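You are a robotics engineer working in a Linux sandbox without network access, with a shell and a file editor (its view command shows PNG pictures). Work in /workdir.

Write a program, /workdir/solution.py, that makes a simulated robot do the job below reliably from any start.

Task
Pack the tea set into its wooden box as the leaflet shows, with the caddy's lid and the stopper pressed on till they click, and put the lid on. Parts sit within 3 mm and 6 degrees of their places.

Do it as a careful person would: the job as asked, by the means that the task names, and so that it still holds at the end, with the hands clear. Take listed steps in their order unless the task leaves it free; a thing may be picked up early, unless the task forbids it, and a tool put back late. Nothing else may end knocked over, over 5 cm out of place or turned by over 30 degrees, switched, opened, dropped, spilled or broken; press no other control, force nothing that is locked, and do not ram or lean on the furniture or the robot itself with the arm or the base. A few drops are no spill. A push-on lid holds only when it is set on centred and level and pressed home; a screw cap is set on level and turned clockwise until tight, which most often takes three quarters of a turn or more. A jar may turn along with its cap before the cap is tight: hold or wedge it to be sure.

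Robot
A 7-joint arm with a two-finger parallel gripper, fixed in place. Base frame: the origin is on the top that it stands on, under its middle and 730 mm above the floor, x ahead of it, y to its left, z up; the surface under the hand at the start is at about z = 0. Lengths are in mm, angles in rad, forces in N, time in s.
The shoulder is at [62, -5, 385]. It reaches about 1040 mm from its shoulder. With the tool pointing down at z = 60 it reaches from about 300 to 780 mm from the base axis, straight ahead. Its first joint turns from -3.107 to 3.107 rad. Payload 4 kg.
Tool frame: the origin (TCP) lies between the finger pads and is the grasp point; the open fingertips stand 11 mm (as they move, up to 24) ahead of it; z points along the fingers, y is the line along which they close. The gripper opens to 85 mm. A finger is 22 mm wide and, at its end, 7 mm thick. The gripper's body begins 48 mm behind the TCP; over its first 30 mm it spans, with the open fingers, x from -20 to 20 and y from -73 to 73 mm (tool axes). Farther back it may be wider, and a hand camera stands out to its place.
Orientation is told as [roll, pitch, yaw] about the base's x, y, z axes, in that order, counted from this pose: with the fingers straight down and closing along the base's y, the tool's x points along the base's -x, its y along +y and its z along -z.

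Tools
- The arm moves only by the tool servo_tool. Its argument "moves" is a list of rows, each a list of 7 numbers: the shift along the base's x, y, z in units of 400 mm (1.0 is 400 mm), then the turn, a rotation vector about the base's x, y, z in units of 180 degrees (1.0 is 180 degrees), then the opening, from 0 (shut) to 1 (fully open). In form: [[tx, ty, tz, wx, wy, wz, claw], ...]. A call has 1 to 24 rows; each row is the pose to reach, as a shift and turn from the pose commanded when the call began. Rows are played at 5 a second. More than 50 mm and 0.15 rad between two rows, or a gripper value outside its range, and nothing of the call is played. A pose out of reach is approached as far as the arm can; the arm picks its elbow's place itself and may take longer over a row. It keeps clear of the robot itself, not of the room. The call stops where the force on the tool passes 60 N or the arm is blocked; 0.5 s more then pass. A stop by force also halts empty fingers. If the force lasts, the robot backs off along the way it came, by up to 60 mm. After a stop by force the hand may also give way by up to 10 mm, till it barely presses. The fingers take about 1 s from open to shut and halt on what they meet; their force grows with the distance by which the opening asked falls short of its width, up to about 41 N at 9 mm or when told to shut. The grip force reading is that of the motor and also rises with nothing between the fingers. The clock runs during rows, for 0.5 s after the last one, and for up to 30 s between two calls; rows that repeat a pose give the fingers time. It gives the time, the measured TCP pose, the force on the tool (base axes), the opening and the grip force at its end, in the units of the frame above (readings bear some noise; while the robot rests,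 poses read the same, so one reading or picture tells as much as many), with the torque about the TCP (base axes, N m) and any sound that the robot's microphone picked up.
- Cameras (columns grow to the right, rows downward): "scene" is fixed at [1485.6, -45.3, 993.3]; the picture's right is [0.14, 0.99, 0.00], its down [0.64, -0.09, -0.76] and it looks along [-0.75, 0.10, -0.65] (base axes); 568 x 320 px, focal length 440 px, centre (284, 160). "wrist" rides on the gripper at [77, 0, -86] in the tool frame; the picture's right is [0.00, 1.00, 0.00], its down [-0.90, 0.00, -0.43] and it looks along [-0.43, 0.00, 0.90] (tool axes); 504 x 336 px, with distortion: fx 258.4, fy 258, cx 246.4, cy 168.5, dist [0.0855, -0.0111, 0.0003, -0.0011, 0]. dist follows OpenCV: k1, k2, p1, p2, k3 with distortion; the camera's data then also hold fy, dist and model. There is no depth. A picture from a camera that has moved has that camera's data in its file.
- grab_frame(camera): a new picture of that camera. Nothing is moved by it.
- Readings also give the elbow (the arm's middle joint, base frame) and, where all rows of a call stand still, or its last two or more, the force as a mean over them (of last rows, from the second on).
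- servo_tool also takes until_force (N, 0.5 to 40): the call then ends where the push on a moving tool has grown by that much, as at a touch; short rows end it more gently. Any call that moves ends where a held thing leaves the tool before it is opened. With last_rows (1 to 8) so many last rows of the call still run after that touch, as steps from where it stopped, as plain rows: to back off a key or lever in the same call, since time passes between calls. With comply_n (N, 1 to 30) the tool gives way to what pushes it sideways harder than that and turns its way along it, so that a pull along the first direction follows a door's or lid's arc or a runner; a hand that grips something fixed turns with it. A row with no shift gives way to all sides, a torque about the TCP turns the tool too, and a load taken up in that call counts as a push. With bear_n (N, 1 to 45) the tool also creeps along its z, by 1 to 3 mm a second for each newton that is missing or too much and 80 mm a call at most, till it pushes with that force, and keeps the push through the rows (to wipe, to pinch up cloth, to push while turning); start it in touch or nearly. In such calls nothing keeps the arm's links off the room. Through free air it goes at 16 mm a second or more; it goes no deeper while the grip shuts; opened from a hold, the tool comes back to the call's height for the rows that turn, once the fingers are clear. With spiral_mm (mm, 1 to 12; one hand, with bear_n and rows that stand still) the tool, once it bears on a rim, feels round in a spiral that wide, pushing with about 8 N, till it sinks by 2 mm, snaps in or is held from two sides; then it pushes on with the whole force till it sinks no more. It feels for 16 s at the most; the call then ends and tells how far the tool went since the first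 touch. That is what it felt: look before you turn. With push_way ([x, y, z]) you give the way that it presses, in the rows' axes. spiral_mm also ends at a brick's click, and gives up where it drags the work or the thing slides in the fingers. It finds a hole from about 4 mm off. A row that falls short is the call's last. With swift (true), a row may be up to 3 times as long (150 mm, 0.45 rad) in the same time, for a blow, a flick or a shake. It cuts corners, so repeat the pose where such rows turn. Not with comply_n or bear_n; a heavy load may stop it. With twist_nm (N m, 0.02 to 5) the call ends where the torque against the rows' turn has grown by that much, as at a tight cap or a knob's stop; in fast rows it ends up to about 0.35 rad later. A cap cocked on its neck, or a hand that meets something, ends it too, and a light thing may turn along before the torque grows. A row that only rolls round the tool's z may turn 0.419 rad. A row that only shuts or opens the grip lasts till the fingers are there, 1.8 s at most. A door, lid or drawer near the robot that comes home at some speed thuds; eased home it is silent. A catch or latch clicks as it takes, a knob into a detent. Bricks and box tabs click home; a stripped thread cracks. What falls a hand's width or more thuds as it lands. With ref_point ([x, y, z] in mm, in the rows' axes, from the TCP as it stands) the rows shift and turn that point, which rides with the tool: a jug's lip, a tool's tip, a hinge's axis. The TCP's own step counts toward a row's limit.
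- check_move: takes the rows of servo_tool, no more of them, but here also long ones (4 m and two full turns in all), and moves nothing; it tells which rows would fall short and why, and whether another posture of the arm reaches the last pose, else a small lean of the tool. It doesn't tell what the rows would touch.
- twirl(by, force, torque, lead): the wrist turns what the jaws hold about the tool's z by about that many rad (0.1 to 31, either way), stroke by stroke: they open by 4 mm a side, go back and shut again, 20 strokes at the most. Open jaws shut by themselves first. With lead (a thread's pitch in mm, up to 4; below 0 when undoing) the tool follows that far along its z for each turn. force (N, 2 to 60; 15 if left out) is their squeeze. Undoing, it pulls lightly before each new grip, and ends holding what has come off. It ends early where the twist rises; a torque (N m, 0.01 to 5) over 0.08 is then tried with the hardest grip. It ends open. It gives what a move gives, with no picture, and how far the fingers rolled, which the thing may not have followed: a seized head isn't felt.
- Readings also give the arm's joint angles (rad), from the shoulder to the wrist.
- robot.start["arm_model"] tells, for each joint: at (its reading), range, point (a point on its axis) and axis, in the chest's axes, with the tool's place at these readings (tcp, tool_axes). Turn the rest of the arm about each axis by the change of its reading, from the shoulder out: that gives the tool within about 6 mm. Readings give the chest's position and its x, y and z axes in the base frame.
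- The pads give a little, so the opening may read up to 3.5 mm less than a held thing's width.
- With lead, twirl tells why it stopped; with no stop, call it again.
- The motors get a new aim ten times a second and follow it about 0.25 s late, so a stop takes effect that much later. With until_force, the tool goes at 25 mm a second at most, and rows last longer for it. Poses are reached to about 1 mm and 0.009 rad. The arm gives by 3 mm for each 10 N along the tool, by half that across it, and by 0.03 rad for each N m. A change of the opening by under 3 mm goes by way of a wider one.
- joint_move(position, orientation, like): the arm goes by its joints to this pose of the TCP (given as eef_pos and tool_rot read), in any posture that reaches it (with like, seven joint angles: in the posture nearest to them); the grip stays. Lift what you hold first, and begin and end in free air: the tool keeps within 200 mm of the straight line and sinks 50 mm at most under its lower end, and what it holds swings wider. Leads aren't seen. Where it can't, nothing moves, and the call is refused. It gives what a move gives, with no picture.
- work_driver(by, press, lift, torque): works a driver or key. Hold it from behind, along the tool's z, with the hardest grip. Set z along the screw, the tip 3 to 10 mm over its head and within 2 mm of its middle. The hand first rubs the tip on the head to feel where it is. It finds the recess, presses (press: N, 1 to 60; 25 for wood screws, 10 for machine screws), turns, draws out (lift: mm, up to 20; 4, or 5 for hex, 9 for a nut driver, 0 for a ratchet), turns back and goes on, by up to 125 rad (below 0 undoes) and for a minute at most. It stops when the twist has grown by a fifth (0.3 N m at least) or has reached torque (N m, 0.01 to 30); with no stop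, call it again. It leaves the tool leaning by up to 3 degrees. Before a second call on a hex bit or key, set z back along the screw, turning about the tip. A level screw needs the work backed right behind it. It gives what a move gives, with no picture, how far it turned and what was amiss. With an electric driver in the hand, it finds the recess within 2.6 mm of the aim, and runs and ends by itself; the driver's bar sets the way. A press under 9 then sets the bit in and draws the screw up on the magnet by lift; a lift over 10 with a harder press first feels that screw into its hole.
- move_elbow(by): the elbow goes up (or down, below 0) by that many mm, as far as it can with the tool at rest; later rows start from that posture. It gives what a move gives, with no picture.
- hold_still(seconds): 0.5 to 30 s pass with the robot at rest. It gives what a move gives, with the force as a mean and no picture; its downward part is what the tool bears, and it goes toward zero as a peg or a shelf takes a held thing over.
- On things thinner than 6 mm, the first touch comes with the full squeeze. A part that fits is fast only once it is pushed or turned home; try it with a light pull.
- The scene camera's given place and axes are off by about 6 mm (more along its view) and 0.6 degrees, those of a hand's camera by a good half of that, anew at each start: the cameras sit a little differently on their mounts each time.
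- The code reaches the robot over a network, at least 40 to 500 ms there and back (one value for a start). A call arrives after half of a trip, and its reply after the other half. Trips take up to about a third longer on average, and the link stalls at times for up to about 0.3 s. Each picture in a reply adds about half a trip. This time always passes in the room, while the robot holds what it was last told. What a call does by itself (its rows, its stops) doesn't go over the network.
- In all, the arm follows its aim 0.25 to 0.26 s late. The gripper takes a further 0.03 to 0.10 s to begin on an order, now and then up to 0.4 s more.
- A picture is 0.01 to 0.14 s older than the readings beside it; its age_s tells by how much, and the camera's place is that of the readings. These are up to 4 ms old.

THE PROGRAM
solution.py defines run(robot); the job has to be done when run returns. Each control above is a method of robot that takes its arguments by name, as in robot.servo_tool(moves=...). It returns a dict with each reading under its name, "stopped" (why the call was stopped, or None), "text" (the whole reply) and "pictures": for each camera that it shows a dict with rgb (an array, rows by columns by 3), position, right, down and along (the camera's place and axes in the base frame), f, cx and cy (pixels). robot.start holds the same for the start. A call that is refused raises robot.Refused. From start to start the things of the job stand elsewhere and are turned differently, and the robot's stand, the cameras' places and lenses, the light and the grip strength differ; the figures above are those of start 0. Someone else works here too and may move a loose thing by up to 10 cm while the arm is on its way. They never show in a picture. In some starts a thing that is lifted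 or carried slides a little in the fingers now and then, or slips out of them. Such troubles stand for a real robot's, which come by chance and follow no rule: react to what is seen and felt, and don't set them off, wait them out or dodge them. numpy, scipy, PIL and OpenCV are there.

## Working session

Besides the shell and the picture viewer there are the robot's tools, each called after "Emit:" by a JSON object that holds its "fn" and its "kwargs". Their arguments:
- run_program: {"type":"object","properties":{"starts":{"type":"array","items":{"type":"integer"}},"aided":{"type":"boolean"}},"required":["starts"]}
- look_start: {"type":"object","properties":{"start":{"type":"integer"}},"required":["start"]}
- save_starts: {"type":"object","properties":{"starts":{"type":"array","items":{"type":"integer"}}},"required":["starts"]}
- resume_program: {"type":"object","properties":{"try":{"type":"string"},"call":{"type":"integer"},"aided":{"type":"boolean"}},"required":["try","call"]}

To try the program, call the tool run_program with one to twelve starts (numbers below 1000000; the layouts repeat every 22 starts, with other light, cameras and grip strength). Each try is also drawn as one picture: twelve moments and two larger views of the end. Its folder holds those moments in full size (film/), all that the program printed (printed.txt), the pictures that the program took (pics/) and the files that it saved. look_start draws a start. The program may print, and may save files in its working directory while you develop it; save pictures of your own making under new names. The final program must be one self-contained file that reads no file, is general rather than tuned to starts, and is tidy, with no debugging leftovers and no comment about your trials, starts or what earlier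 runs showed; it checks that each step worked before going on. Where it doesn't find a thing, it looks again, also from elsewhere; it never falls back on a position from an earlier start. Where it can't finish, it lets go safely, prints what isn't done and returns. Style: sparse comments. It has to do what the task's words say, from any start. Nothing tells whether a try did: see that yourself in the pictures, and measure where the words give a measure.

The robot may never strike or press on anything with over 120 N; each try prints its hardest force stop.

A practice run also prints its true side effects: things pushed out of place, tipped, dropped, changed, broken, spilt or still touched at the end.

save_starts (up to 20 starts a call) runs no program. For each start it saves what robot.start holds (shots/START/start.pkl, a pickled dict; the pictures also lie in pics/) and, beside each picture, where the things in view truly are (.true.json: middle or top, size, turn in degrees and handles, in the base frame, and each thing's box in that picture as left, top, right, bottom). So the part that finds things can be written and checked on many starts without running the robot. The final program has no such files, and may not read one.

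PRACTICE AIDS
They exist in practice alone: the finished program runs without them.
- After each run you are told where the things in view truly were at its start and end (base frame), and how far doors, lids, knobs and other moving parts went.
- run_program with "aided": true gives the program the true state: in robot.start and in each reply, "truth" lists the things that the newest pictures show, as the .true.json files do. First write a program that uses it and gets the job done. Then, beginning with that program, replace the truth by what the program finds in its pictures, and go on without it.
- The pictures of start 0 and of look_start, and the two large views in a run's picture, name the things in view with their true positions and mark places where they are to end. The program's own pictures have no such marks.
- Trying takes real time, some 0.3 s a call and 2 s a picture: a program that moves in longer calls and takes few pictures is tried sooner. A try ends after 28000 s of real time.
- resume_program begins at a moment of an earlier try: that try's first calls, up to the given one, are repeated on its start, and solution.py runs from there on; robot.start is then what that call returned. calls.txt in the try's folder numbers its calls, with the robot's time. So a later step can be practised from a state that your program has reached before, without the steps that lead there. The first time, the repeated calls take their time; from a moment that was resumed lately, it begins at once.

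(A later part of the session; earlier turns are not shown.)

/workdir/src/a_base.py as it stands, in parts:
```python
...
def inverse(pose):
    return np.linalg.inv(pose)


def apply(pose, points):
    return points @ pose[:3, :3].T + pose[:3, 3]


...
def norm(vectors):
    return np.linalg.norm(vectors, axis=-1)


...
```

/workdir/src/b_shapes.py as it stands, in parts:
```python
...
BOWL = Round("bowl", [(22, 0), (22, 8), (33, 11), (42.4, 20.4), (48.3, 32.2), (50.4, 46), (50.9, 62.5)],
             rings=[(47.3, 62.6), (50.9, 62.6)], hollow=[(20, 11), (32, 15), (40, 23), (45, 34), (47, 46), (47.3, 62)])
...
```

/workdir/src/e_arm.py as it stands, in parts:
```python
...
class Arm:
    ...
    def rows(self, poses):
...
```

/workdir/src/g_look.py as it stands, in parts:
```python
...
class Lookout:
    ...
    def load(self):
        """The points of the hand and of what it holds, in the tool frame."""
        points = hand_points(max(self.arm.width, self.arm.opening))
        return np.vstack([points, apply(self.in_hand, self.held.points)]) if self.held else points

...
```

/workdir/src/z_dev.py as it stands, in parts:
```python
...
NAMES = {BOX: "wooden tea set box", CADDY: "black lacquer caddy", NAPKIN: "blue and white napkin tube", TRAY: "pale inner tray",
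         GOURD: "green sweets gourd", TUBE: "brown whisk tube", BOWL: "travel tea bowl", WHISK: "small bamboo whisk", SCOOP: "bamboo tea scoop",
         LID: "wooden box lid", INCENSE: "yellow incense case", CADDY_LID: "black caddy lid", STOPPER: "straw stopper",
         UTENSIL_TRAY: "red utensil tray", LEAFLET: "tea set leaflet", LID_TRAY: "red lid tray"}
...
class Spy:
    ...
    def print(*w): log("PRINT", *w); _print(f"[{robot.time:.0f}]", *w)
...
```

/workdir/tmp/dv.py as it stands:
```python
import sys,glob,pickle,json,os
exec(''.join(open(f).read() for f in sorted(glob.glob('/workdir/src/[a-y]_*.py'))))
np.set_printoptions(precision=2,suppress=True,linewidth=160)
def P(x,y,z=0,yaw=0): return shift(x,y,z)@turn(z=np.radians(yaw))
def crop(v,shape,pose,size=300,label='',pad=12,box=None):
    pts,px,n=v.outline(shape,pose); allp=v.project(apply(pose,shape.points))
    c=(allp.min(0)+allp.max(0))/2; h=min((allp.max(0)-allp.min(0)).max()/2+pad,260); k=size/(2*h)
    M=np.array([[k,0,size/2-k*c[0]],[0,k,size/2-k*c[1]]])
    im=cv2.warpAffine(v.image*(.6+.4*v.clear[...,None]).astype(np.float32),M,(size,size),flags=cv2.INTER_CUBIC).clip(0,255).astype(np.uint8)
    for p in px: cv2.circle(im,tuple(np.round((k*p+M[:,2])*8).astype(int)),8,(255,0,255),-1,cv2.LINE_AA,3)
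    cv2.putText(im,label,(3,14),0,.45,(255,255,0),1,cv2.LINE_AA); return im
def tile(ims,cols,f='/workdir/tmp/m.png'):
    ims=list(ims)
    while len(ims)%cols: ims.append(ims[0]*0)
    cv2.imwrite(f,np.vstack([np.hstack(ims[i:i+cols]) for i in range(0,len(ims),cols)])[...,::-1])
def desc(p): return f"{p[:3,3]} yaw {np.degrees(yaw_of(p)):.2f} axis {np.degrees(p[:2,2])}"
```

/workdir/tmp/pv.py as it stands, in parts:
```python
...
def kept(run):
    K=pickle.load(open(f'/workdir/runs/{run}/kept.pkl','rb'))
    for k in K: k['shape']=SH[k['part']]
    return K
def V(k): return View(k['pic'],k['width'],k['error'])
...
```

```bash
cd /workdir && cat src/h_pack.py src/z_dev.py; cat tmp/pv.py tmp/lg.sh tmp/ed.py
```

```text
# ---------------------------------------------------------------- the job

# A part, the thing that it goes on, its place there, how deep it sinks in, and how far short of that it may first stop.
Step = namedtuple("Step", "part base place sinks short")


def well(part):
    return Step(part, BOX, (*Box.WELLS[part.name][:2], Box.FLOOR), Box.LINING - Box.FLOOR, 4.5)


STEPS = [well(BOWL), Step(CADDY, BOWL, (0, 0, 13), 5, 3.5), Step(CADDY_LID, CADDY, (0, 0, 34), 8, 5.0),
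         well(NAPKIN), well(GOURD), Step(STOPPER, GOURD, (0, 0, 55), 8, 4.5),
         well(TUBE), Step(WHISK, TUBE, (0, 0, 4), 54, 20.0),
         Step(TRAY, BOX, (0, 0, Box.LEDGE), Box.RIM - Box.LEDGE, 3.0),
         Step(SCOOP, TRAY, (0, InnerTray.RESTS, InnerTray.NOTCH), 4, 2.6),
         Step(INCENSE, TRAY, (0, InnerTray.RING, InnerTray.FLOOR), 4, 2.0),
         Step(LID, BOX, (0, 0, Box.RIM - BoxLid.PLUG), BoxLid.PLUG, 1.8)]
CLICKING = (CADDY_LID, STOPPER)
LARGEST_SLIDE = 3.5
PECKS = [(far * np.cos(angle * PI / 3), far * np.sin(angle * PI / 3))
         for far, angles in ((0, (0,)), (1.4, (0, 3, 1, 4, 2, 5)), (0, (0,)), (2.8, (0.5, 3.5, 1.5, 4.5, 2.5, 5.5)))
         for angle in angles]


class Packer(Lookout):
    def __init__(self, robot):
        super().__init__(robot)
        self.done = []
        self.origin = self.mark = None
        self.shunned, self.vouched, self.slides = [], [], 0

    def place(self, step):
        """Where the part belongs, going by the box alone."""
        base = next((self.place(other) for other in STEPS if other.part is step.base), self.poses[BOX])
        return base @ shift(*step.place)

    def goal(self, step):
        """The part's place, drawn toward where the thing that it goes on was seen."""
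        place, base = self.place(step), self.poses[step.base]
        if not step.base.spins:
            return base @ shift(*step.place)
        return shift(*0.6 * (base[:2, 3] - place[:2, 3])) @ place

    def gripping(self):
        return 0.45 * HOLDS[self.held].width < self.arm.width < HOLDS[self.held].width + 4

    def in_fingers(self, view):
        pose, support = fit([view], self.held, view.tool @ self.in_hand, (3, 1, 2, 1e-3, 1e-3, 1e-3), view.tool)
        return (inverse(view.tool) @ pose)[:3, 3], support

    def watch(self):
        """A picture, in which the held part has to sit as it did when it was gripped."""
        view = self.arm.look()
        if not self.gripping():
            raise Trouble(f"the {self.held.name} slipped out")
        place, support = self.in_fingers(view)
        drift = place - self.mark[0]
        if self.held not in (TRAY, LID):
            # One picture says little about a small thing's distance.
            sight = unit(apply(self.in_hand, self.held.height * 0.7 * UP) - MOUNT[:3, 3])
            drift -= sight * (sight @ drift)
        log("  watch", place - self.mark[0], norm(drift), support, self.mark[1], self.arm.width)
        self.keep([view], self.held, view.tool @ self.in_hand, "hand")
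        if (norm(drift) > 2.0 and self.slides < 2) or (support < 0.55 * self.mark[1] and self.slides < 4):
            self.slides += 1
            raise Trouble(f"the {self.held.name} slid in the fingers")
        return view

    def approach(self, part, grip):
        """Brings the open fingers round the part, looking at it and its neighbours on the way down."""
        arm = self.arm
        self.rise(Box.RIM + 25)
        arm.opening = HOLDS[part].width + 2 * grip.gap
        self.travel(within_reach(raised(grip.start, 80)))
        for height in (28, 0):
            view = arm.look()
            pose, support = fit([view], part, self.poses[part], STANDING)
            log("  seen", step_between(self.poses[part], pose)[:3], support)
            self.keep([view], part, pose, "hover")
            if support < 0.35 or norm(step_between(self.poses[part], pose)[:2]) > 3.5:
                raise Trouble(f"the {part.name} is no longer where it was")
            self.check_neighbours(part, [view])
            goal = raised(grip.start, height)
            if arm.feel(goal, 10 if height else 4):
                if not height and arm.pose[2, 3] < goal[2, 3] + 1.5:
                    return
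                self.shunned.append(goal)
                raise Trouble(f"the hand touched something beside the {part.name}")
            arm.settle(goal, 0.8, tries=3)

    def check_neighbours(self, part, views):
        """Looks up the things around the part that have been moved."""
        for shape in self.missing(views, self.poses[part][:3, 3], [part] + self.vouched):
            self.vouched.append(shape)
            self.locate(shape)
            raise Trouble(f"the {shape.name} had to be found anew")

    def pick(self, part, grip):
        arm = self.arm
        if grip.merit < -9:
            raise Trouble(f"the hand has no room to take the {part.name}")
        log("grip", part.name, grip.merit, grip.gap, np.degrees([heading_of(grip.start), heading_of(grip.end), np.arccos(-grip.start[2, 2])]))
        self.approach(part, grip)
        arm.set_opening(0)
        view = arm.look()
        pose, across = self.poses[part], view.tool[:3, 1]
        pose = shift(*across * (across @ (view.tool - grip.start)[:3, 3])) @ pose
        support = 0
        if part is BOWL:
            pose, support = seek([view], part, pose, (14, 14, 0, 0, 0, 0), STANDING)
        elif not part.spins:
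            pose, support = fit([view], part, pose, STANDING)
        log("  gripped", arm.width, arm.reading["finger_force"], step_between(self.poses[part], pose)[[0, 1, 5]] * (1, 1, 57.3), support)
        self.keep([view], part, pose, "gripped")
        del self.poses[part]
        self.held, self.in_hand, self.origin = part, inverse(view.tool) @ pose, pose
        if not self.gripping():
            self.release(pose)
            raise Trouble(f"the fingers missed the {part.name}")
        self.mark = self.in_fingers(view)
        arm.follow([raised(arm.aim, 16)], slowest=4)
        if part is BOWL:
            view = arm.look()
            pose, _ = seek([view], part, view.tool @ self.in_hand, (8, 0, 5, 0, 0.15, 0),
                           (3, 1.5, 2, 0.04, 0.05, 0.01), view.tool)
            log("  bowl", step_between(self.in_hand, inverse(view.tool) @ pose) * (1, 1, 1, 57.3, 57.3, 57.3))
            self.in_hand = inverse(view.tool) @ pose
            self.mark = self.in_fingers(view)
        self.watch()

    def hand_for(self, goal, like):
        """The hand's pose that has the held part at the goal; a round part is spun to keep the hand like that."""
        pose = goal @ inverse(self.in_hand)
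        if self.held.spins:
            towards = rotvec(inverse(goal) @ like @ self.in_hand)
            for _ in range(4):
                goal = goal @ turn(z=towards[2] if norm(towards) < 3 else 1.5)
                towards = rotvec(inverse(goal) @ like @ self.in_hand)
            pose = goal @ inverse(self.in_hand)
        return pose

    def release(self, pose):
        part, arm = self.held, self.arm
        arm.set_opening(max(arm.width, HOLDS[part].width) + 6)
        self.held = None
        self.scene.put(part, pose)
        arm.follow([raised(arm.aim, 12), within_reach(raised(arm.aim, 45), 2)], slowest=4)

    def set_down(self, goal, like):
        """Puts the held part down in the open."""
        target = self.hand_for(goal, like)
        away = step_between(self.arm.aim, target)
        if norm(away[:2]) > 8 or away[2] < -25 or norm(away[3:]) > 0.1:
            self.travel(within_reach(raised(target, 22), 2))
            self.arm.settle(raised(target, 22), 1.0, tries=2)
        self.arm.feel(raised(target, -6), 2)
        self.release(goal)

    def set_upright(self, part):
        """Turns a part up by quarter turns, putting it down on the utensil tray in between."""
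        for _ in range(5):
            stance = stance_of(self.poses[part])
            if stance == 0:
                return
            spots = self.scene.open_spots(part)
            grip = self.scene.choose_grip(part, spots, self.shunned) if stance == 1 else NO_GRIP
            if grip.merit < 1:
                lying = self.scene.choose_grip(part, self.scene.handy_lies(part, spots), self.shunned)
                grip = max(grip, lying, key=lambda grip: grip.merit)
            self.pick(part, grip)
            self.set_down(grip.goal, grip.end)
            self.locate(part)
        raise Trouble(f"the {part.name} does not stand up")

    def hover(self, step, end):
        """Takes the part over its place, which is looked at anew; gives the hand's pose at the place."""
        end = inverse(self.poses[BOX]) @ end
        for _ in range(3):
            goal = self.goal(step)
            self.travel(within_reach(raised(self.hand_for(goal, self.poses[BOX] @ end),
                                            max(Box.RIM + 25 - goal[2, 3], 40))))
            view = self.masked(self.watch())
            if step.part in (TRAY, LID) or self.track(BOX, [view]) > 0.65:
                return self.hand_for(self.goal(step), self.poses[BOX] @ end)
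            self.locate(BOX)
        raise Trouble("the box is not where it was")

    def seat(self, step, target):
        """Lowers the part until it bears; where it stops on an edge, tries beside that spot."""
        arm = self.arm
        above = raised(target, step.sinks + 3)
        arm.follow([raised(above, arm.aim[2, 3] - above[2, 3])])
        if arm.feel(raised(above, 5), 12):
            raise Trouble(f"the {step.part.name} met something on the way down")
        edge = 0.0
        for number, offset in enumerate(PECKS):
            if number < 2:
                self.watch()
            aim = shift(*offset) @ target
            arm.settle(raised(aim, step.sinks + 3), 0.4, 0.005)
            if not arm.feel(raised(aim, -7), 2):
                break
            short = arm.pose[2, 3] - target[2, 3]
            log("  touch", np.round(offset, 1), step_between(target, arm.pose) * (1, 1, 1, 57.3, 57.3, 57.3), arm.clicked)
            edge = max(edge, short)
            if short < step.short or short < min(step.short + LARGEST_SLIDE, edge - 0.65 * step.sinks):
                return
            arm.follow([raised(arm.aim, max(2.0, step.sinks + 3 - short))], slowest=4)
        raise Trouble(f"the {step.part.name} does not go into its place")

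    def push(self, lowest):
        """Presses down bit by bit until a click, a firm stop or that height, then eases off."""
        arm = self.arm
        for _ in range(12):
            clicked = arm.clicked
            arm.play([raised(arm.aim, -1.5)] * 2)
            log("  push", arm.pose[2, 3] - lowest, arm.force, arm.clicked)
            if clicked or arm.force[2] > 35 or arm.pose[2, 3] < lowest:
                break
        arm.play([arm.pose] * 2)

    def press_with_tips(self, part, like):
        """Presses the released part home with the shut fingertips."""
        arm = self.arm
        arm.set_opening(0)
        tips = apply(like, block_points((-11, -7, tip_ahead(0)), (11, 7, tip_ahead(0)), 11))
        top = apply(self.poses[part], part.height * UP)
        target = shift(*(top - tips[tips[:, 2] < tips[:, 2].min() + 1].mean(0))) @ like
        arm.settle(raised(target, 14), 1.0)
        arm.feel(raised(target, -5), 2)
        self.push(target[2, 3] - 5)
        home = arm.clicked or abs(arm.pose[2, 3] - target[2, 3]) < 1.2
        arm.follow([raised(arm.aim, 40)], slowest=4)
        if not home:
            raise Trouble(f"the {part.name} does not click home")

    def confirm(self, step):
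        """Looks at the part in its place."""
        part = step.part
        views = self.views_of(part)
        if part is not LID and self.track(BOX, views) < 0.65:
            self.locate(BOX)
        self.scene.put(part, self.goal(step))
        support = self.track(part, views, 4)
        off = step_between(self.place(step), self.poses[part])
        log("placed", part.name, off[[0, 1, 5]] * (1, 1, 57.3), support)
        if support < 0.4 or norm(off[:2]) > 2.6 or (not part.spins and abs(off[5]) > 0.08):
            raise Trouble(f"the {part.name} does not sit in its place")
        self.scene.packed[part] = inverse(self.poses[BOX]) @ self.poses[part]

    def pack(self, step):
        part, arm = step.part, self.arm
        self.check_neighbours(part, self.locate(part))
        self.set_upright(part)
        goal = self.goal(step)
        goals = [goal, goal @ turn(z=PI)] if part is LID else [goal]
        grip = self.scene.choose_grip(part, goals, self.shunned)
        self.pick(part, grip)
        if grip.goal is not goal:
            self.in_hand = self.in_hand @ turn(z=PI)
        target = self.hover(step, grip.end)
        arm.clicked = False
        self.seat(step, target)
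        if part in CLICKING:
            self.push(target[2, 3] - 3)
        self.release(self.goal(step))
        if part in CLICKING and not arm.clicked:
            self.press_with_tips(part, target)
        self.confirm(step)

    def let_go(self):
        """Puts back what the hand holds, or notes where it fell."""
        for _ in range(3):
            try:
                if self.held and self.gripping():
                    self.set_down(self.origin, self.origin @ inverse(self.in_hand))
            except Trouble as trouble:
                print(f"While putting it back, {trouble}.")
        if self.held and self.gripping():
            self.arm.feel(raised(self.arm.aim, -self.arm.aim[2, 3]), 8)
            self.release(self.arm.aim @ self.in_hand)
        if self.held:
            part, pose, self.held = self.held, self.arm.aim @ self.in_hand, None
            self.scene.put(part, raised(pose, self.origin[2, 3] - pose[2, 3]))

    def run(self):
        self.unfold()
        self.survey()
        for _ in range(2):
            if not all(shape in self.poses for shape in MARKS if shape is not LID_TRAY):
                self.survey()
        self.calibrate()
        for step in STEPS:
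            self.shunned, self.vouched, self.slides = [], [], 0
            for attempt in range(8):
                try:
                    if attempt or step.part in (TRAY, LID):
                        self.locate(BOX)
                    self.pack(step)
                    self.done.append(step.part)
                    break
                except Trouble as trouble:
                    print(f"Trying again: {trouble}.")
                    self.let_go()
            else:
                return


def run(robot):
    packer = Packer(robot)
    try:
        packer.run()
    except Trouble as trouble:
        print(f"Giving up: {trouble}.")
    try:
        packer.let_go()
        packer.rise(250)
    except Trouble as trouble:
        print(f"While drawing back, {trouble}.")
    left = [step.part.name for step in STEPS if step.part not in packer.done]
    print(f"Not done: {', '.join(left)}." if left else "The tea set is packed and the lid is on.")


import pickle, traceback, sys, time
np.set_printoptions(precision=2, suppress=True, linewidth=200)
NAMES = {BOX: "wooden tea set box", CADDY: "black lacquer caddy", NAPKIN: "blue and white napkin tube", TRAY: "pale inner tray",
         GOURD: "green sweets gourd", TUBE: "brown whisk tube", BOWL: "travel tea bowl", WHISK: "small bamboo whisk", SCOOP: "bamboo tea scoop",
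         LID: "wooden box lid", INCENSE: "yellow incense case", CADDY_LID: "black caddy lid", STOPPER: "straw stopper",
         UTENSIL_TRAY: "red utensil tray", LEAFLET: "tea set leaflet", LID_TRAY: "red lid tray"}
KEPT = []
TRUTH = {}
def truth_poses(truth):
    T = {t["name"]: t for t in truth}
    return {s: shift(*T[n]["centre"][:2], T[n]["foot_top_z"][0]) @ turn(z=np.radians(T[n]["yaw"])) for s, n in NAMES.items() if n in T}
def keep(self, views, part, pose, tag):
    t = TRUTH.get(NAMES[part])
    for view in views:
        KEPT.append(dict(pic=view.picture, width=view.width, error=self.arm.camera_error, part=part.name, pose=pose, tag=tag, truth=dict(TRUTH), time=self.arm.reading["time_s"]))
    if t and tag in ("hand", "track", "stance") and part is not BOX:
        c = apply(pose, np.array([0, 0, part.height / 2]))
        log("      truth-est", np.array(t["centre"]) - c, "tilt", t["tilt"], round(np.degrees(lean_of(pose)), 1))
Lookout.keep = keep
_init = View.__init__
def init(self, picture, *a):
    _init(self, picture, *a); self.picture = dict(picture)
View.__init__ = init
LIMIT = 2000
LOG = open("log.txt", "w")
class Spy:
    def __init__(self, robot): self.robot = robot; self.time = 0; self.calls = 0; self.q3 = 0
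    def __getattr__(self, name):
        f = getattr(self.robot, name)
        if name not in ("servo_tool", "grab_frame", "check_move", "joint_move"): return f
        def call(**k):
            self.calls += 1
            r = f(**k)
            self.time = r.get("time_s", self.time)
            TRUTH.update({t["name"]: t for t in r.get("truth", [])})
            if "heard" in r["text"]: log("      HEARD", [l for l in r["text"].splitlines() if "heard" in l])
            if r.get("stopped") and "as was asked" not in r["stopped"]: log("      STOP", r["stopped"][:90], r.get("contact_force"), r.get("eef_pos"), r.get("joint angles"), r.get("elbow"))
            if "joint angles" in r: self.q3 = max(self.q3, abs(r["joint angles"][2]) if self.calls > 3 else 0)
            if self.time > LIMIT: raise RuntimeError("dev time limit")
            return r
        return call
_run, _print = run, print
def run(robot):
    global log, print
    robot = Spy(robot)
    def log(*w): _print(f"[{robot.time:.0f} #{robot.calls}]", *[round(float(x), 2) if isinstance(x, float) else x for x in w], file=LOG, flush=True)
    def print(*w): log("PRINT", *w); _print(f"[{robot.time:.0f}]", *w)
    try:
        _run(robot)
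    except Exception:
        traceback.print_exc(file=sys.stdout)
    log("cpu", time.process_time(), "q3", robot.q3)
    pickle.dump(KEPT, open("kept.pkl", "wb"))
exec(open('/workdir/tmp/dv.py').read())
_src=open('/workdir/src/z_dev.py').read(); exec(_src[:_src.index('def keep')])
SH={s.name:s for s in NAMES}
def pic(run,call):
    f=f'/workdir/runs/{run}/pics/{call:03d}_wrist'
    d=json.load(open(f+'.json')); d['rgb']=cv2.imread(f+'.png')[...,::-1].copy(); return d
def kept(run):
    K=pickle.load(open(f'/workdir/runs/{run}/kept.pkl','rb'))
    for k in K: k['shape']=SH[k['part']]
    return K
def V(k): return View(k['pic'],k['width'],k['error'])
def grabs(run):
    """(time, picture number) of every grab"""
    ts=[float(l.split()[1]) for l in open(f'/workdir/runs/{run}/calls.txt') if 'grab' in l]
    ns=sorted(int(os.path.basename(f).split('_')[0]) for f in glob.glob(f'/workdir/runs/{run}/pics/*_wrist.png'))[1:]
    return list(zip(ts,ns))
def after(run,t,n): return [pic(run,k) for tt,k in grabs(run) if tt>=t][:n] if False else [pic(run,k) for tt,k in [g for g in grabs(run) if g[0]>=t][:n]]
# usage: lg.sh RUNDIR from to   (times)
sed -e 's/np.float64//g' runs/$1/log.txt | awk -v a=${2:-0} -v b=${3:-99999} '{t=substr($1,2)+0; if (t>=a && t<=b) print}' | grep -v "    near" | sed -e 's/  */ /g' | cut -c1-150
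def sub(f,*pairs):
    f='/workdir/src/'+f; s=open(f).read()
    for a,b in zip(pairs[::2],pairs[1::2]):
        assert s.count(a)==1,(f,a,s.count(a))
        s=s.replace(a,b)
    open(f,'w').write(s)
def between(f,a,b,new):
    f='/workdir/src/'+f; s=open(f).read(); i=s.index(a); j=s.index(b,i)
    open(f,'w').write(s[:i]+new+s[j:])
```

```bash
cd /workdir && ls runs | tail -14; grep -n "PRINT\|grip \|STOP" runs/019_start3/log.txt | sed -e 's/np.float64//g' | cut -c1-140
```

```text
018_start2
018_start7
019_start0
019_start10
019_start13
019_start15
019_start17
019_start19
019_start3
019_start4
019_start5
019_start6
019_start7
019_start9
29:[120 #75] grip bowl 9.22 7 [ 0.   19.59  5.  ]
59:[180 #116] grip caddy 5.13 7 [ 10.   -40.46  15.  ]
80:[231 #149] PRINT Trying again: the caddy does not sit in its place.
89:[249 #161] grip caddy -0.49 4 [-40.43 -30.41  10.04]
116:[311 #202] grip caddy lid 6.42 7 [-30.   -30.37  10.  ]
146:[373 #251] grip napkin tube 2.36 7 [ 10.   -90.44  25.  ]
170:[432 #293] grip gourd 7.79 7 [-40.   179.65  29.99]
181:[456 #308] PRINT Trying again: the gourd slid in the fingers.
190:[491 #329] grip gourd 7.79 7 [-40.   179.58  30.  ]
218:[574 #385] grip stopper -3.35 3 [-48.21  60.    35.05]
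224:[615 #397] PRINT Trying again: the hand touched something beside the stopper.
235:[677 #426] grip stopper -3.84 3 [-49.49  20.    16.04]
252:[763 #474] grip stopper 6.82 7 [  40.78 -140.     24.95]
268:[837 #515] grip stopper 9.16 7 [ 24.52 100.    29.95]
287:[932 #571] grip stopper 7.6 7 [-94.58 100.    30.07]
315:[1189 #749] grip stopper 1.0 7 [ 10.01 179.58  24.95]
317:[1210 #755] PRINT Trying again: the stopper is no longer where it was.
327:[1264 #784] grip stopper 1.0 7 [ 10.  179.6  25. ]
358:[1353 #841] grip whisk tube 0.86 7 [ -0.   109.62  45.  ]
379:[1410 #884] grip whisk 7.81 7 [-20.   109.57  40.01]
406:[1485 #934] grip inner tray 9.45 7 [-48.42 -40.42   4.98]
410:[1501 #945] PRINT Trying again: the hand touched something beside the inner tray.
418:[1520 #958] grip inner tray 9.35 7 [131.59 139.59   5.04]
422:[1534 #968] PRINT Trying again: the hand touched something beside the inner tray.
430:[1554 #981] grip inner tray 2.74 7 [131.65 139.58   5.05]
437:[1571 #995]       STOP stopped in row 9: the held thing left the tool; the commanded pose is now the measured one [1.4, 0.2, -0.8] [244.
438:[1571 #995] PRINT Trying again: a move was cut short (stopped in row 9: the held thing left the tool; the commanded pose is now the meas
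449:[1602 #1017] grip inner tray 2.74 7 [132.22 139.61   5.01]
475:[1757 #1149] PRINT Trying again: the inner tray does not go into its place.
483:[1788 #1169] grip inner tray 2.74 7 [132.23 139.63   5.03]
503:[1837 #1209] grip scoop 2.95 7 [135.76 139.43   5.  ]
523:[1889 #1251] grip incense case 6.77 7 [40.   39.41 10.  ]
545:[1967 #1306] grip box lid 9.72 7 [41.73 49.61  0.32]
```

```bash
cd /workdir && grep -n "PRINT\|grip \|STOP" runs/019_start7/log.txt | sed -e 's/np.float64//g' | cut -c1-140
```

```text
28:[141 #74] grip bowl 9.78 7 [ 0.   24.29 10.  ]
53:[214 #117] grip caddy 5.29 7 [-10.   -45.73  15.01]
77:[278 #158] grip caddy lid 6.53 7 [-10.    94.26  10.  ]
113:[354 #204] grip napkin tube 1.63 7 [ 20.   -95.72  25.  ]
144:[523 #329] PRINT Trying again: the napkin tube does not go into its place.
154:[557 #350] grip napkin tube 1.6 7 [ 10. -96.  25.]
159:[570 #356] PRINT Trying again: the napkin tube is no longer where it was.
172:[600 #378] grip napkin tube 1.6 7 [ 30.   -96.02  25.  ]
195:[676 #421] grip gourd 7.07 7 [  0.   174.03  30.  ]
218:[766 #471] grip stopper 0.78 7 [-10.   173.87  24.97]
243:[852 #518] grip whisk tube 3.34 7 [30.   93.97 34.99]
265:[922 #559] grip whisk 8.31 7 [40.   93.99 30.01]
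288:[1002 #606] grip inner tray 9.5 7 [-48.51 -45.98   5.  ]
292:[1018 #614] PRINT Trying again: the hand touched something beside the inner tray.
300:[1038 #627] grip inner tray 9.32 7 [131.5  133.99   4.99]
304:[1054 #636] PRINT Trying again: the hand touched something beside the inner tray.
312:[1076 #650] grip inner tray 2.69 7 [131.5  134.     4.98]
316:[1091 #658] PRINT Trying again: the hand touched something beside the inner tray.
324:[1112 #672] grip inner tray 2.54 7 [-48.5  -45.99   5.02]
335:[1145 #694] PRINT Trying again: the inner tray slid in the fingers.
343:[1180 #714] grip inner tray 2.54 7 [-48.4  -46.     5.03]
373:[1390 #851] PRINT Trying again: the inner tray does not sit in its place.
388:[1951 #1251] PRINT Trying again: the inner tray is nowhere to be seen.
```

```bash
cd /workdir && sh tmp/lg.sh 019_start3 175 232; echo; sh tmp/lg.sh 019_start3 1600 1836
```

```text
[180 #116] track caddy [ 0.57 0.2 -0.01 -0. ] 0.79
[180 #116] truth-est [0.51 0.78 0.02] tilt 0 0.0
[180 #116] sharpen caddy [588.49 77.22 4.07] 0.8 [583.58 76.9 2.59] 6.73 0.8
[180 #116] grip caddy 5.13 7 [ 10. -40.46 15. ]
[192 #120] seen [ 0.19 -0.11 -0.02] 0.8
[194 #122] seen [-0.22 -0.57 -0.01] 0.68
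[202 #128] gripped 50.6 26.7 [ 0.22 -1.23 0. ] 0
[203 #130] watch [-0.07 0.03 0.01] 0.06 0.71 0.77 50.6
[203 #130] truth-est [0.82 0.06 0.32] tilt 0 0.0
[207 #133] watch [-0.45 -0.13 0.35] 0.17 0.88 0.77 50.6
[207 #133] truth-est [ 0.79 -0.4 -0.05] tilt 1 0.3
[207 #133] track box [-4.99 4.34 -0. 0.1 ] 0.84
[214 #136] watch [-0.17 -0.05 0.18] 0.05 0.79 0.77 50.6
[214 #136] truth-est [ 1.46 -0.13 0.45] tilt 1 0.4
[218 #140] touch [0. 0.] [ 0.98 -0.89 0.33 0.08 -0.02 0.06] False
[231 #149] track box [ 5.1 -4.41 -0. -0.07] 0.95
[231 #149] track caddy [-3.56 3.06 -0.05 -0. ] 0.81
[231 #149] truth-est [0.66 0.73 0.13] tilt 0 0.0
[231 #149] placed caddy [-3.08 3.22 -0. ] 0.81
[231 #149] PRINT Trying again: the caddy does not sit in its place.

[1602 #1017] track inner tray [ 0.15 -0.15 0. -0.04] 0.97
[1602 #1017] truth-est [0.78 0.27 0.49] tilt 0 0.0
[1602 #1017] sharpen inner tray [190.22 517.73 4.01] 0.97 [190.21 517.74 4.01] 0.07 0.97
[1602 #1017] grip inner tray 2.74 7 [132.22 139.61 5.01]
[1606 #1021] seen [ 0.02 0.03 -0.03] 0.96
[1610 #1024] seen [-0.02 0.09 0.01] 0.9
[1614 #1027] gripped 12.1 26.8 [-0.6 0.28 0.02] 0.77
[1616 #1029] watch [ 0.02 -0.02 -0.04] 0.05 0.77 0.78 12.1
[1616 #1029] truth-est [ 1.05 0.43 -0.2 ] tilt 0 0.0
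[1620 #1032] watch [-0.14 0.16 1.45] 1.46 0.46 0.78 12.1
[1620 #1032] truth-est [ 0.79 0.3 -6.33] tilt 0 0.4
[1622 #1035] watch [-0.01 0.1 1.41] 1.41 0.47 0.78 12.1
[1622 #1035] truth-est [ 0.96 -0.07 -6.05] tilt 0 0.4
[1633 #1043] touch [0. 0.] [ 0.17 -0.56 6.57 0. 0.05 0.04] False
[1634 #1045] watch [0.02 0.2 1.49] 1.5 0.5 0.78 12.1
[1634 #1045] truth-est [ 0.62 0.28 -6.49] tilt 0 0.1
[1638 #1049] touch [1.4 0. ] [ 1.24 -0.08 36.29 0.04 0.01 0.04] False
[1647 #1055] touch [-1.4 0. ] [-1.06 -0.08 6.59 0.01 -0.03 0.15] False
[1660 #1066] touch [0.7 1.2] [ 0.84 0.82 6.69 0.21 -0.06 -0.09] False
[1672 #1077] touch [-0.7 -1.2] [-0.06 -1.58 25.99 -0.11 0.45 0.02] False
[1679 #1083] touch [-0.7 1.2] [-0.86 1.22 28.29 0.12 0.02 -0.08] False
[1690 #1092] touch [ 0.7 -1.2] [ 0.14 -0.78 6.89 -0.07 -0.12 0.15] False
[1698 #1097] touch [0. 0.] [-0.66 -0.18 6.69 0.11 0.26 0.05] False
[1708 #1106] touch [2.4 1.4] [ 3.14 1.72 33.19 0.09 -0.11 0.03] False
[1715 #1114] touch [-2.4 -1.4] [-3.46 -1.98 35.59 -0.05 -0.28 -0.09] False
[1722 #1122] touch [0. 2.8] [ 1.94 3.82 35.19 -0.1 -0.24 0.03] False
[1734 #1132] touch [-0. -2.8] [-0.06 -2.48 6.69 0.16 0.06 -0.2 ] False
[1744 #1140] touch [-2.4 1.4] [-2.66 1.42 6.69 0.32 0.08 0.02] False
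[1755 #1148] touch [ 2.4 -1.4] [ 1.94 -0.38 6.59 0.06 -0.23 -0.09] False
[1757 #1149] PRINT Trying again: the inner tray does not go into its place.
[1780 #1163] track box [ 1.52 -1.59 -0.03 0.02] 1.0
[1780 #1163] track box [-0.01 -0. -0.02 -0. ] 1.0
[1788 #1169] track inner tray [ 0.89 0.81 0.03 -0.01] 0.99
[1788 #1169] truth-est [0.48 0.18 0.35] tilt 0 0.0
[1788 #1169] sharpen inner tray [190.52 518.82 4.17] 0.99 [190.56 518.89 4.12] 0.42 1.0
[1788 #1169] grip inner tray 2.74 7 [132.23 139.63 5.03]
[1793 #1173] seen [-0.05 -0.12 -0.02] 0.96
[1795 #1175] seen [-0.11 0.06 -0.13] 0.88
[1800 #1179] gripped 11.9 26.9 [0.02 0.46 0.15] 0.77
[1802 #1181] watch [ 0.06 0. -0.01] 0.06 0.84 0.78 11.9
[1802 #1181] truth-est [ 0.41 0.43 -0.47] tilt 0 0.1
[1806 #1184] watch [-0.08 0.03 0.06] 0.1 0.77 0.78 11.9
[1806 #1184] truth-est [ 0.35 0.46 -0.25] tilt 1 0.5
[1808 #1187] watch [-0.02 0.04 0.08] 0.09 0.77 0.78 11.9
[1808 #1187] truth-est [0.86 0.64 0.36] tilt 0 0.1
[1818 #1194] touch [0. 0.] [-0.4 1.25 -0. -0.05 0.14 -0.22] False
[1831 #1203] track box [ 0.27 -0.03 0.08 0.01] 1.0
[1831 #1203] track inner tray [-0.16 0.99 0.03 -0.21] 0.96
[1831 #1203] truth-est [0.68 0.65 0.55] tilt 0 0.1
[1831 #1203] placed inner tray [-0.16 0.99 -0.21] 0.96
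```

```bash
cd /workdir && sh tmp/lg.sh 019_start7 350 524; echo; sh tmp/lg.sh 019_start7 598 660;  echo; sh tmp/lg.sh 019_start7 1178 1400
```

```text
[354 #204] track napkin tube [-0.01 -0.15 0.02 -0. ] 0.81
[354 #204] truth-est [-0.73 -0.85 -0.36] tilt 0 0.0
[354 #204] sharpen napkin tube [596.73 197.85 0.39] 0.81 [595.51 196.64 0.28] 2.21 0.8
[354 #204] grip napkin tube 1.63 7 [ 20. -95.72 25. ]
[362 #208] seen [-0.61 -0.26 -0.01] 0.69
[366 #210] seen [-0.47 -0.27 -0.02] 0.54
[372 #214] gripped 29.7 22.0 [-0.11 0.3 0. ] 0
[374 #216] watch [ 0.11 -0.03 -0.22] 0.05 0.56 0.57 29.7
[374 #216] truth-est [-0. -0.29 -0.5 ] tilt 0 0.0
[381 #220] watch [ 0.87 0.32 -2.1 ] 0.73 0.57 0.57 29.7
[381 #220] truth-est [-0.51 -1.03 -2.9 ] tilt 0 0.6
[381 #220] track box [-0.21 -0.08 0.03 0.06] 1.0
[390 #223] watch [ 1.15 0.28 -1.9 ] 0.43 0.42 0.57 29.2
[390 #223] truth-est [-1.27 -0.14 -5.81] tilt 0 0.6
[398 #229] touch [0. 0.] [-0.17 -0.14 5.51 -0.06 -0.01 0.03] False
[399 #231] watch [ 1.2 0.45 -1.58] 0.46 0.36 0.57 29.2
[399 #231] truth-est [-0.49 -0.92 -5.23] tilt 0 0.2
[406 #236] touch [1.4 0. ] [ 1.56 0.45 5.43 -0.01 0.07 0.01] False
[415 #243] touch [-1.4 0. ] [-1.24 0.05 5.63 -0.12 0.08 0.07] False
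[425 #251] touch [0.7 1.2] [ 0.76 1.05 5.43 -0.13 -0.02 0.06] False
[433 #257] touch [-0.7 -1.2] [-0.24 -0.75 5.53 -0.16 0.24 0.17] False
[441 #263] touch [-0.7 1.2] [-0.04 1.25 5.63 0.27 -0.01 0.15] False
[451 #271] touch [ 0.7 -1.2] [ 0.66 -0.75 5.43 -0.05 -0.39 0.23] False
[461 #279] touch [0. 0.] [ 0.16 1.05 5.33 0.3 -0.27 -0.07] False
[471 #287] touch [2.4 1.4] [2.56 0.75 5.43 0.11 0.06 0.01] False
[483 #296] touch [-2.4 -1.4] [-0.44 0.25 5.43 -0.03 -0.14 0.28] False
[493 #304] touch [0. 2.8] [-0.14 3.85 5.63 -0.12 0.08 -0.28] False
[503 #312] touch [-0. -2.8] [-0.04 -3.55 6.63 0.27 -0.06 0.06] False
[513 #320] touch [-2.4 1.4] [-0.64 1.25 11.13 -0.01 0.07 0.12] False
[522 #328] touch [ 2.4 -1.4] [ 3.46 -1.95 11.83 0. 0.17 0.36] False
[523 #329] PRINT Trying again: the napkin tube does not go into its place.

[600 #378] track napkin tube [-0.03 -0.15 0.04 0. ] 0.77
[600 #378] truth-est [-0.77 -0.72 -0.18] tilt 0 0.0
[600 #378] sharpen napkin tube [605.77 267.72 0.21] 0.78 [604.81 268.2 0.48] 1.56 0.79
[600 #378] grip napkin tube 1.6 7 [ 30. -96.02 25. ]
[611 #382] seen [-0.28 -0.7 -0.01] 0.68
[616 #386] seen [ 0.22 -0.23 -0.01] 0.58
[622 #390] gripped 29.9 22.9 [-0.18 0.32 0. ] 0
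[625 #392] watch [-0.06 -0.04 -0.2 ] 0.18 0.51 0.49 29.9
[625 #392] truth-est [-0.6 -0.6 -0.42] tilt 0 0.1
[632 #396] watch [-0.24 0.8 0. ] 0.82 0.66 0.49 29.9
[632 #396] truth-est [-0.53 -0.42 -0.28] tilt 0 0.7
[632 #396] track box [-0.28 -0.14 0.06 0.05] 1.0
[640 #399] watch [1.19 0.51 0.25] 1.2 0.57 0.49 29.9
[640 #399] truth-est [-0.32 -0.93 -0.39] tilt 0 0.7
[649 #405] touch [0. 0.] [ 0.83 0.4 0.35 0.1 -0.02 0.16] False

[1180 #714] track inner tray [0.02 0.66 0. 0.05] 0.96
[1180 #714] truth-est [-0.99 -0.71 0.69] tilt 0 0.0
[1180 #714] sharpen inner tray [296.99 464.7 3.81] 0.96 [296.92 464.67 3.98] 0.39 0.96
[1180 #714] grip inner tray 2.54 7 [-48.4 -46. 5.03]
[1187 #718] seen [-0.73 -0.23 0.11] 0.98
[1191 #720] seen [-0.35 -0.44 0.14] 0.89
[1199 #726] gripped 12.0 23.0 [-0.34 -0.37 -0.07] 0.75
[1201 #728] watch [-0.02 0.03 0.04] 0.05 0.76 0.79 12.0
[1201 #728] truth-est [-1.03 -0.47 -0.12] tilt 0 0.1
[1207 #731] watch [ 1.56 0.04 -0.74] 1.73 0.44 0.79 12.0
[1207 #731] truth-est [-1.49 0.27 -3.65] tilt 0 0.3
[1210 #734] watch [ 1.58 0.01 -0.74] 1.75 0.44 0.79 12.0
[1210 #734] truth-est [-1.25 0.51 -4.21] tilt 0 0.3
[1223 #741] touch [0. 0.] [ 0.83 -0.94 4.44 -0.13 -0.3 -0.08] False
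[1225 #743] watch [ 1.58 -0.07 -0.74] 1.75 0.48 0.79 12.0
[1225 #743] truth-est [-1.53 0.07 -4.78] tilt 0 0.2
[1236 #749] touch [1.4 0. ] [ 1.27 0.12 4.31 -0.2 -0.14 0.07] False
[1247 #757] touch [-1.4 0. ] [-0.93 0.02 26.21 0.17 0.06 -0.2 ] False
[1264 #768] touch [0.7 1.2] [ 0.77 1.02 14.81 -0.04 -0.14 -0.03] False
[1272 #773] touch [-0.7 -1.2] [-0.73 -0.58 14.51 0.06 0.34 0.06] False
[1288 #783] touch [-0.7 1.2] [-0.03 1.32 10.61 -0.03 0.1 -0.05] False
[1295 #787] touch [ 0.7 -1.2] [-0.53 -0.98 15.71 0.38 0.26 -0.03] False
[1308 #795] touch [0. 0.] [-1.03 0.32 11.21 0.13 -0.14 0.15] False
[1323 #805] touch [2.4 1.4] [ 3.57 3.32 13.91 0.29 -0.23 0.22] False
[1335 #812] touch [-2.4 -1.4] [-2.23 -0.78 11.11 0.05 0.02 0.19] False
[1347 #821] touch [0. 2.8] [ 1.57 3.32 30.41 0.37 -0.15 0.17] False
[1357 #829] touch [-0. -2.8] [-1.63 -3.08 35.01 0.09 0.14 -0.33] False
[1376 #842] touch [-2.4 1.4] [-1.63 1.82 5.11 0.05 0.18 0.07] False
[1390 #851] track box [-0.53 -0.64 0.05 -0.01] 0.79
[1390 #851] track inner tray [-2.15 3.51 -0. 0.22] 0.58
[1390 #851] truth-est [-0.53 -0.55 1.6 ] tilt 17 0.1
[1390 #851] placed inner tray [-2.15 3.51 0.22] 0.58
[1390 #851] PRINT Trying again: the inner tray does not sit in its place.
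[1398 #857] track box [ 0.05 -0.32 -0.04 -0.03] 0.76
[1398 #857] track box [ 0.02 -0.01 -0.04 0. ] 0.77
```

```bash
cd /workdir && cat > tmp/sl.py <<'EOF'
exec(open('/workdir/tmp/pv.py').read())
import sys
def episodes(run):
    K=kept(run); out=[]; cur=None
    for k in K:
        if k['tag']=='gripped': cur=[k]; out.append(cur)
        elif k['tag']=='hand' and cur is not None and cur[0]['part']==k['part']: cur.append(k)
    return out
def true_in_tool(k):
    t=k['truth'].get(NAMES[k['shape']]); v=V(k)
    return apply(inverse(v.tool),np.array(t['centre'])), t['tilt'], v
RUNS=sorted(os.path.basename(d) for d in glob.glob('/workdir/runs/01[89]_start*') if os.path.exists(d+'/kept.pkl'))
if __name__=='__main__':
  for run in RUNS:
    for ep in episodes(run):
        c0,t0,v0=true_in_tool(ep[0]); rows=[]
        for k in ep[1:]:
            c,t,v=true_in_tool(k)
            d=v.tool[:3,:3]@(c-c0)
            rows.append((d,t))
        if any(norm(d)>1.8 for d,t in rows):
            print(run,ep[0]['part'],round(ep[0]['time']),t0,' | '.join(f"{d.round(1)} {t}" for d,t in rows))
EOF
python3 tmp/sl.py | cut -c1-220
```

```text
018_start1 caddy 295 0 [ -2.4  -0.4 -17.9] 2
018_start2 caddy 258 0 [0.1 0.9 0.1] 0 | [0.3 0.  2.5] 1 | [ 0.1 -0.7  3.2] 1
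018_start2 napkin tube 446 0 [ 0.3 -0.2 -0.4] 0 | [-1.1 -0.3 -1.7] 0 | [-0.6 -1.2 -1.9] 0
018_start2 gourd 499 0 [ 0.7 -0.5 -0.7] 0 | [-1.2  0.1 -0.3] 1 | [-1.6  0.1 -0.7] 0
018_start2 whisk 705 0 [-0.3 -0.7  0.1] 0 | [-0.3 -0.2 -3. ] 1 | [-0.1  0.5 -2.7] 0
018_start2 inner tray 773 0 [  0.1   0.4 -14. ] 2
018_start7 napkin tube 560 0 [-0.3 -0.6 -0.2] 0 | [-0.8 -1.9  0.2] 0 | [-0.1 -1.8 -0. ] 0
018_start7 stopper 740 0 [ 0.7  0.2 -0.1] 0 | [-1.8 -0.9 -0.8] 0 | [-1.6 -0.4 -0.2] 0
019_start0 bowl 137 1 [-0.7 -1.5 -0.1] 3 | [ 0.6 -1.4 -1. ] 0 | [ 1.  -1.6 -1.3] 0
019_start0 whisk 565 0 [-0.2  0.  -0.8] 0 | [ 1.5  0.8 -0.4] 1 | [ 0.9  1.  -0.4] 1
019_start10 stopper 588 0 [ 0.1  0.1 -0.8] 0 | [-0.6 -0.7 -4.6] 0 | [-0.2 -0.9 -3.9] 0
019_start13 whisk tube 645 0 [ 0.3 -0.3 -0.4] 0 | [ 0.9  1.9 -0.1] 0 | [0.8 1.4 0.3] 0
019_start15 bowl 128 1 [-0.2  0.5 -1.4] 3 | [-0.5  0.9 -1.7] 0 | [-0.3  1.2 -1.5] 1
019_start15 stopper 552 0 [-0.4  0.4 -0.3] 0 | [ 1.7 -0.1 -0.6] 1 | [ 1.9 -0.4 -0.1] 1
019_start17 caddy 258 0 [ 0.4 -0.4 -0.2] 0 | [0.7 0.7 5.1] 2 | [ 0.8 -0.2  5.7] 2
019_start17 gourd 469 0 [-0.4 -0.8 -0.6] 0 | [-1.4  0.9 -0.7] 1 | [-1.3  1.5 -0.4] 1
019_start17 stopper 562 0 [ 0.8 -0.2 -0.5] 0 | [-2.  -0.1 -0.4] 0 | [-1.2  0.2 -0.9] 0
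019_start17 whisk 698 0 [-0.2  0.1 -0.4] 0 | [ 0.4  1.5 -5.9] 1 | [ 0.5  1.2 -5.6] 1
019_start19 caddy lid 428 0 [-0.1 -0.1  0.1] 0 | [1.3 1.  0.8] 0 | [1.5 1.2 0.4] 0
019_start19 napkin tube 563 0 [ 0.1  0.1 -2.9] 0 | [ 1.6  0.7 -3.1] 0 | [ 1.3  0.4 -2.5] 0
019_start19 stopper 705 0 [ 0.3 -0.6 -0.5] 0 | [-0.3 -0.4 -2. ] 1 | [-0.7 -0.6 -1.6] 1
019_start3 gourd 446 0 [-0.3  0.3 -1. ] 0 | [ 3.2  1.3 -0.7] 2
019_start3 whisk 1426 1 [-0.3 -0.4 -0. ] 1 | [ 2.3  0.6 -1.4] 0 | [ 1.8  0.2 -1.7] 0
019_start3 inner tray 1614 0 [ 0.7  0.4 -0.6] 0 | [ 0.4  0.3 -6.7] 0 | [ 0.6 -0.1 -6.4] 0 | [ 0.2  0.2 -6.9] 0
019_start4 stopper 465 0 [-0.  -0.7 -0.5] 0 | [ 0.5  1.7 -0.7] 0 | [0.7 1.6 0.1] 0
019_start7 napkin tube 372 0 [ 0.6 -0.1 -0.1] 0 | [-0.6 -1.7 -2.5] 0 | [-1.4 -0.8 -5.4] 0 | [-0.6 -1.5 -4.8] 0
019_start7 stopper 795 0 [ 0.7  0.3 -0.1] 0 | [-1.7 -0.9 -2.9] 0 | [-2.3 -1.1 -2.2] 1
019_start7 inner tray 1134 0 [ 0.5 -0.  -0.5] 0 | [-0.1 -0.2 -4.7] 1 | [-0.4 -0.6 -4.7] 1
019_start7 inner tray 1199 0 [-0.4 -0.1 -0.6] 0 | [-0.9  0.6 -4.1] 0 | [-0.6  0.9 -4.7] 0 | [-0.9  0.4 -5.3] 0
```

```bash
cd /workdir && cat > tmp/sl2.py <<'EOF'
__name__='x'
exec(open('/workdir/tmp/sl.py').read())
import pickle
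data=[]
for run in RUNS:
    for ep in episodes(run):
        c0,t0,v0=true_in_tool(ep[0])
        part=ep[0]['shape']
        if part is BOWL:
            if len(ep)<2: continue
            ep=ep[1:]; c0,t0,v0=true_in_tool(ep[0])
        for k in ep[1:]:
            c,t,v=true_in_tool(k)
            d=v.tool[:3,:3]@(c-c0)
            data.append(dict(run=run,part=part.name,ref={a:b for a,b in ep[0].items() if a not in('truth','shape')},now={a:b for a,b in k.items() if a not in('truth','shape')},d=d,tilt=t))
pickle.dump(data,open('/workdir/tmp/slides.pkl','wb')); print(len(data))
EOF
python3 tmp/sl2.py
cat > tmp/sl3.py <<'EOF'
exec(open('/workdir/tmp/pv.py').read())
data=pickle.load(open('/workdir/tmp/slides.pkl','rb'))
ims=[]
sel=[d for d in data if abs(d['d'][2])>4 and abs(d['d'][2])<10]
seen=set()
for d in sel:
    key=(d['run'],d['part'])
    if key in seen: continue
    seen.add(key)
    for k in (d['ref'],d['now']):
        im=k['pic']['rgb'].copy()
        cv2.putText(im,f"{d['run']} {d['part']} {d['d'].round(1)}",(5,15),0,0.45,(255,255,0),1)
        ims.append(im)
print(len(ims))
rows=[np.hstack(ims[i:i+4]) for i in range(0,len(ims)-3,4)]
cv2.imwrite('/workdir/tmp/m.png',np.vstack(rows)[...,::-1])
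EOF
python3 tmp/sl3.py
```

```text
536
12
```

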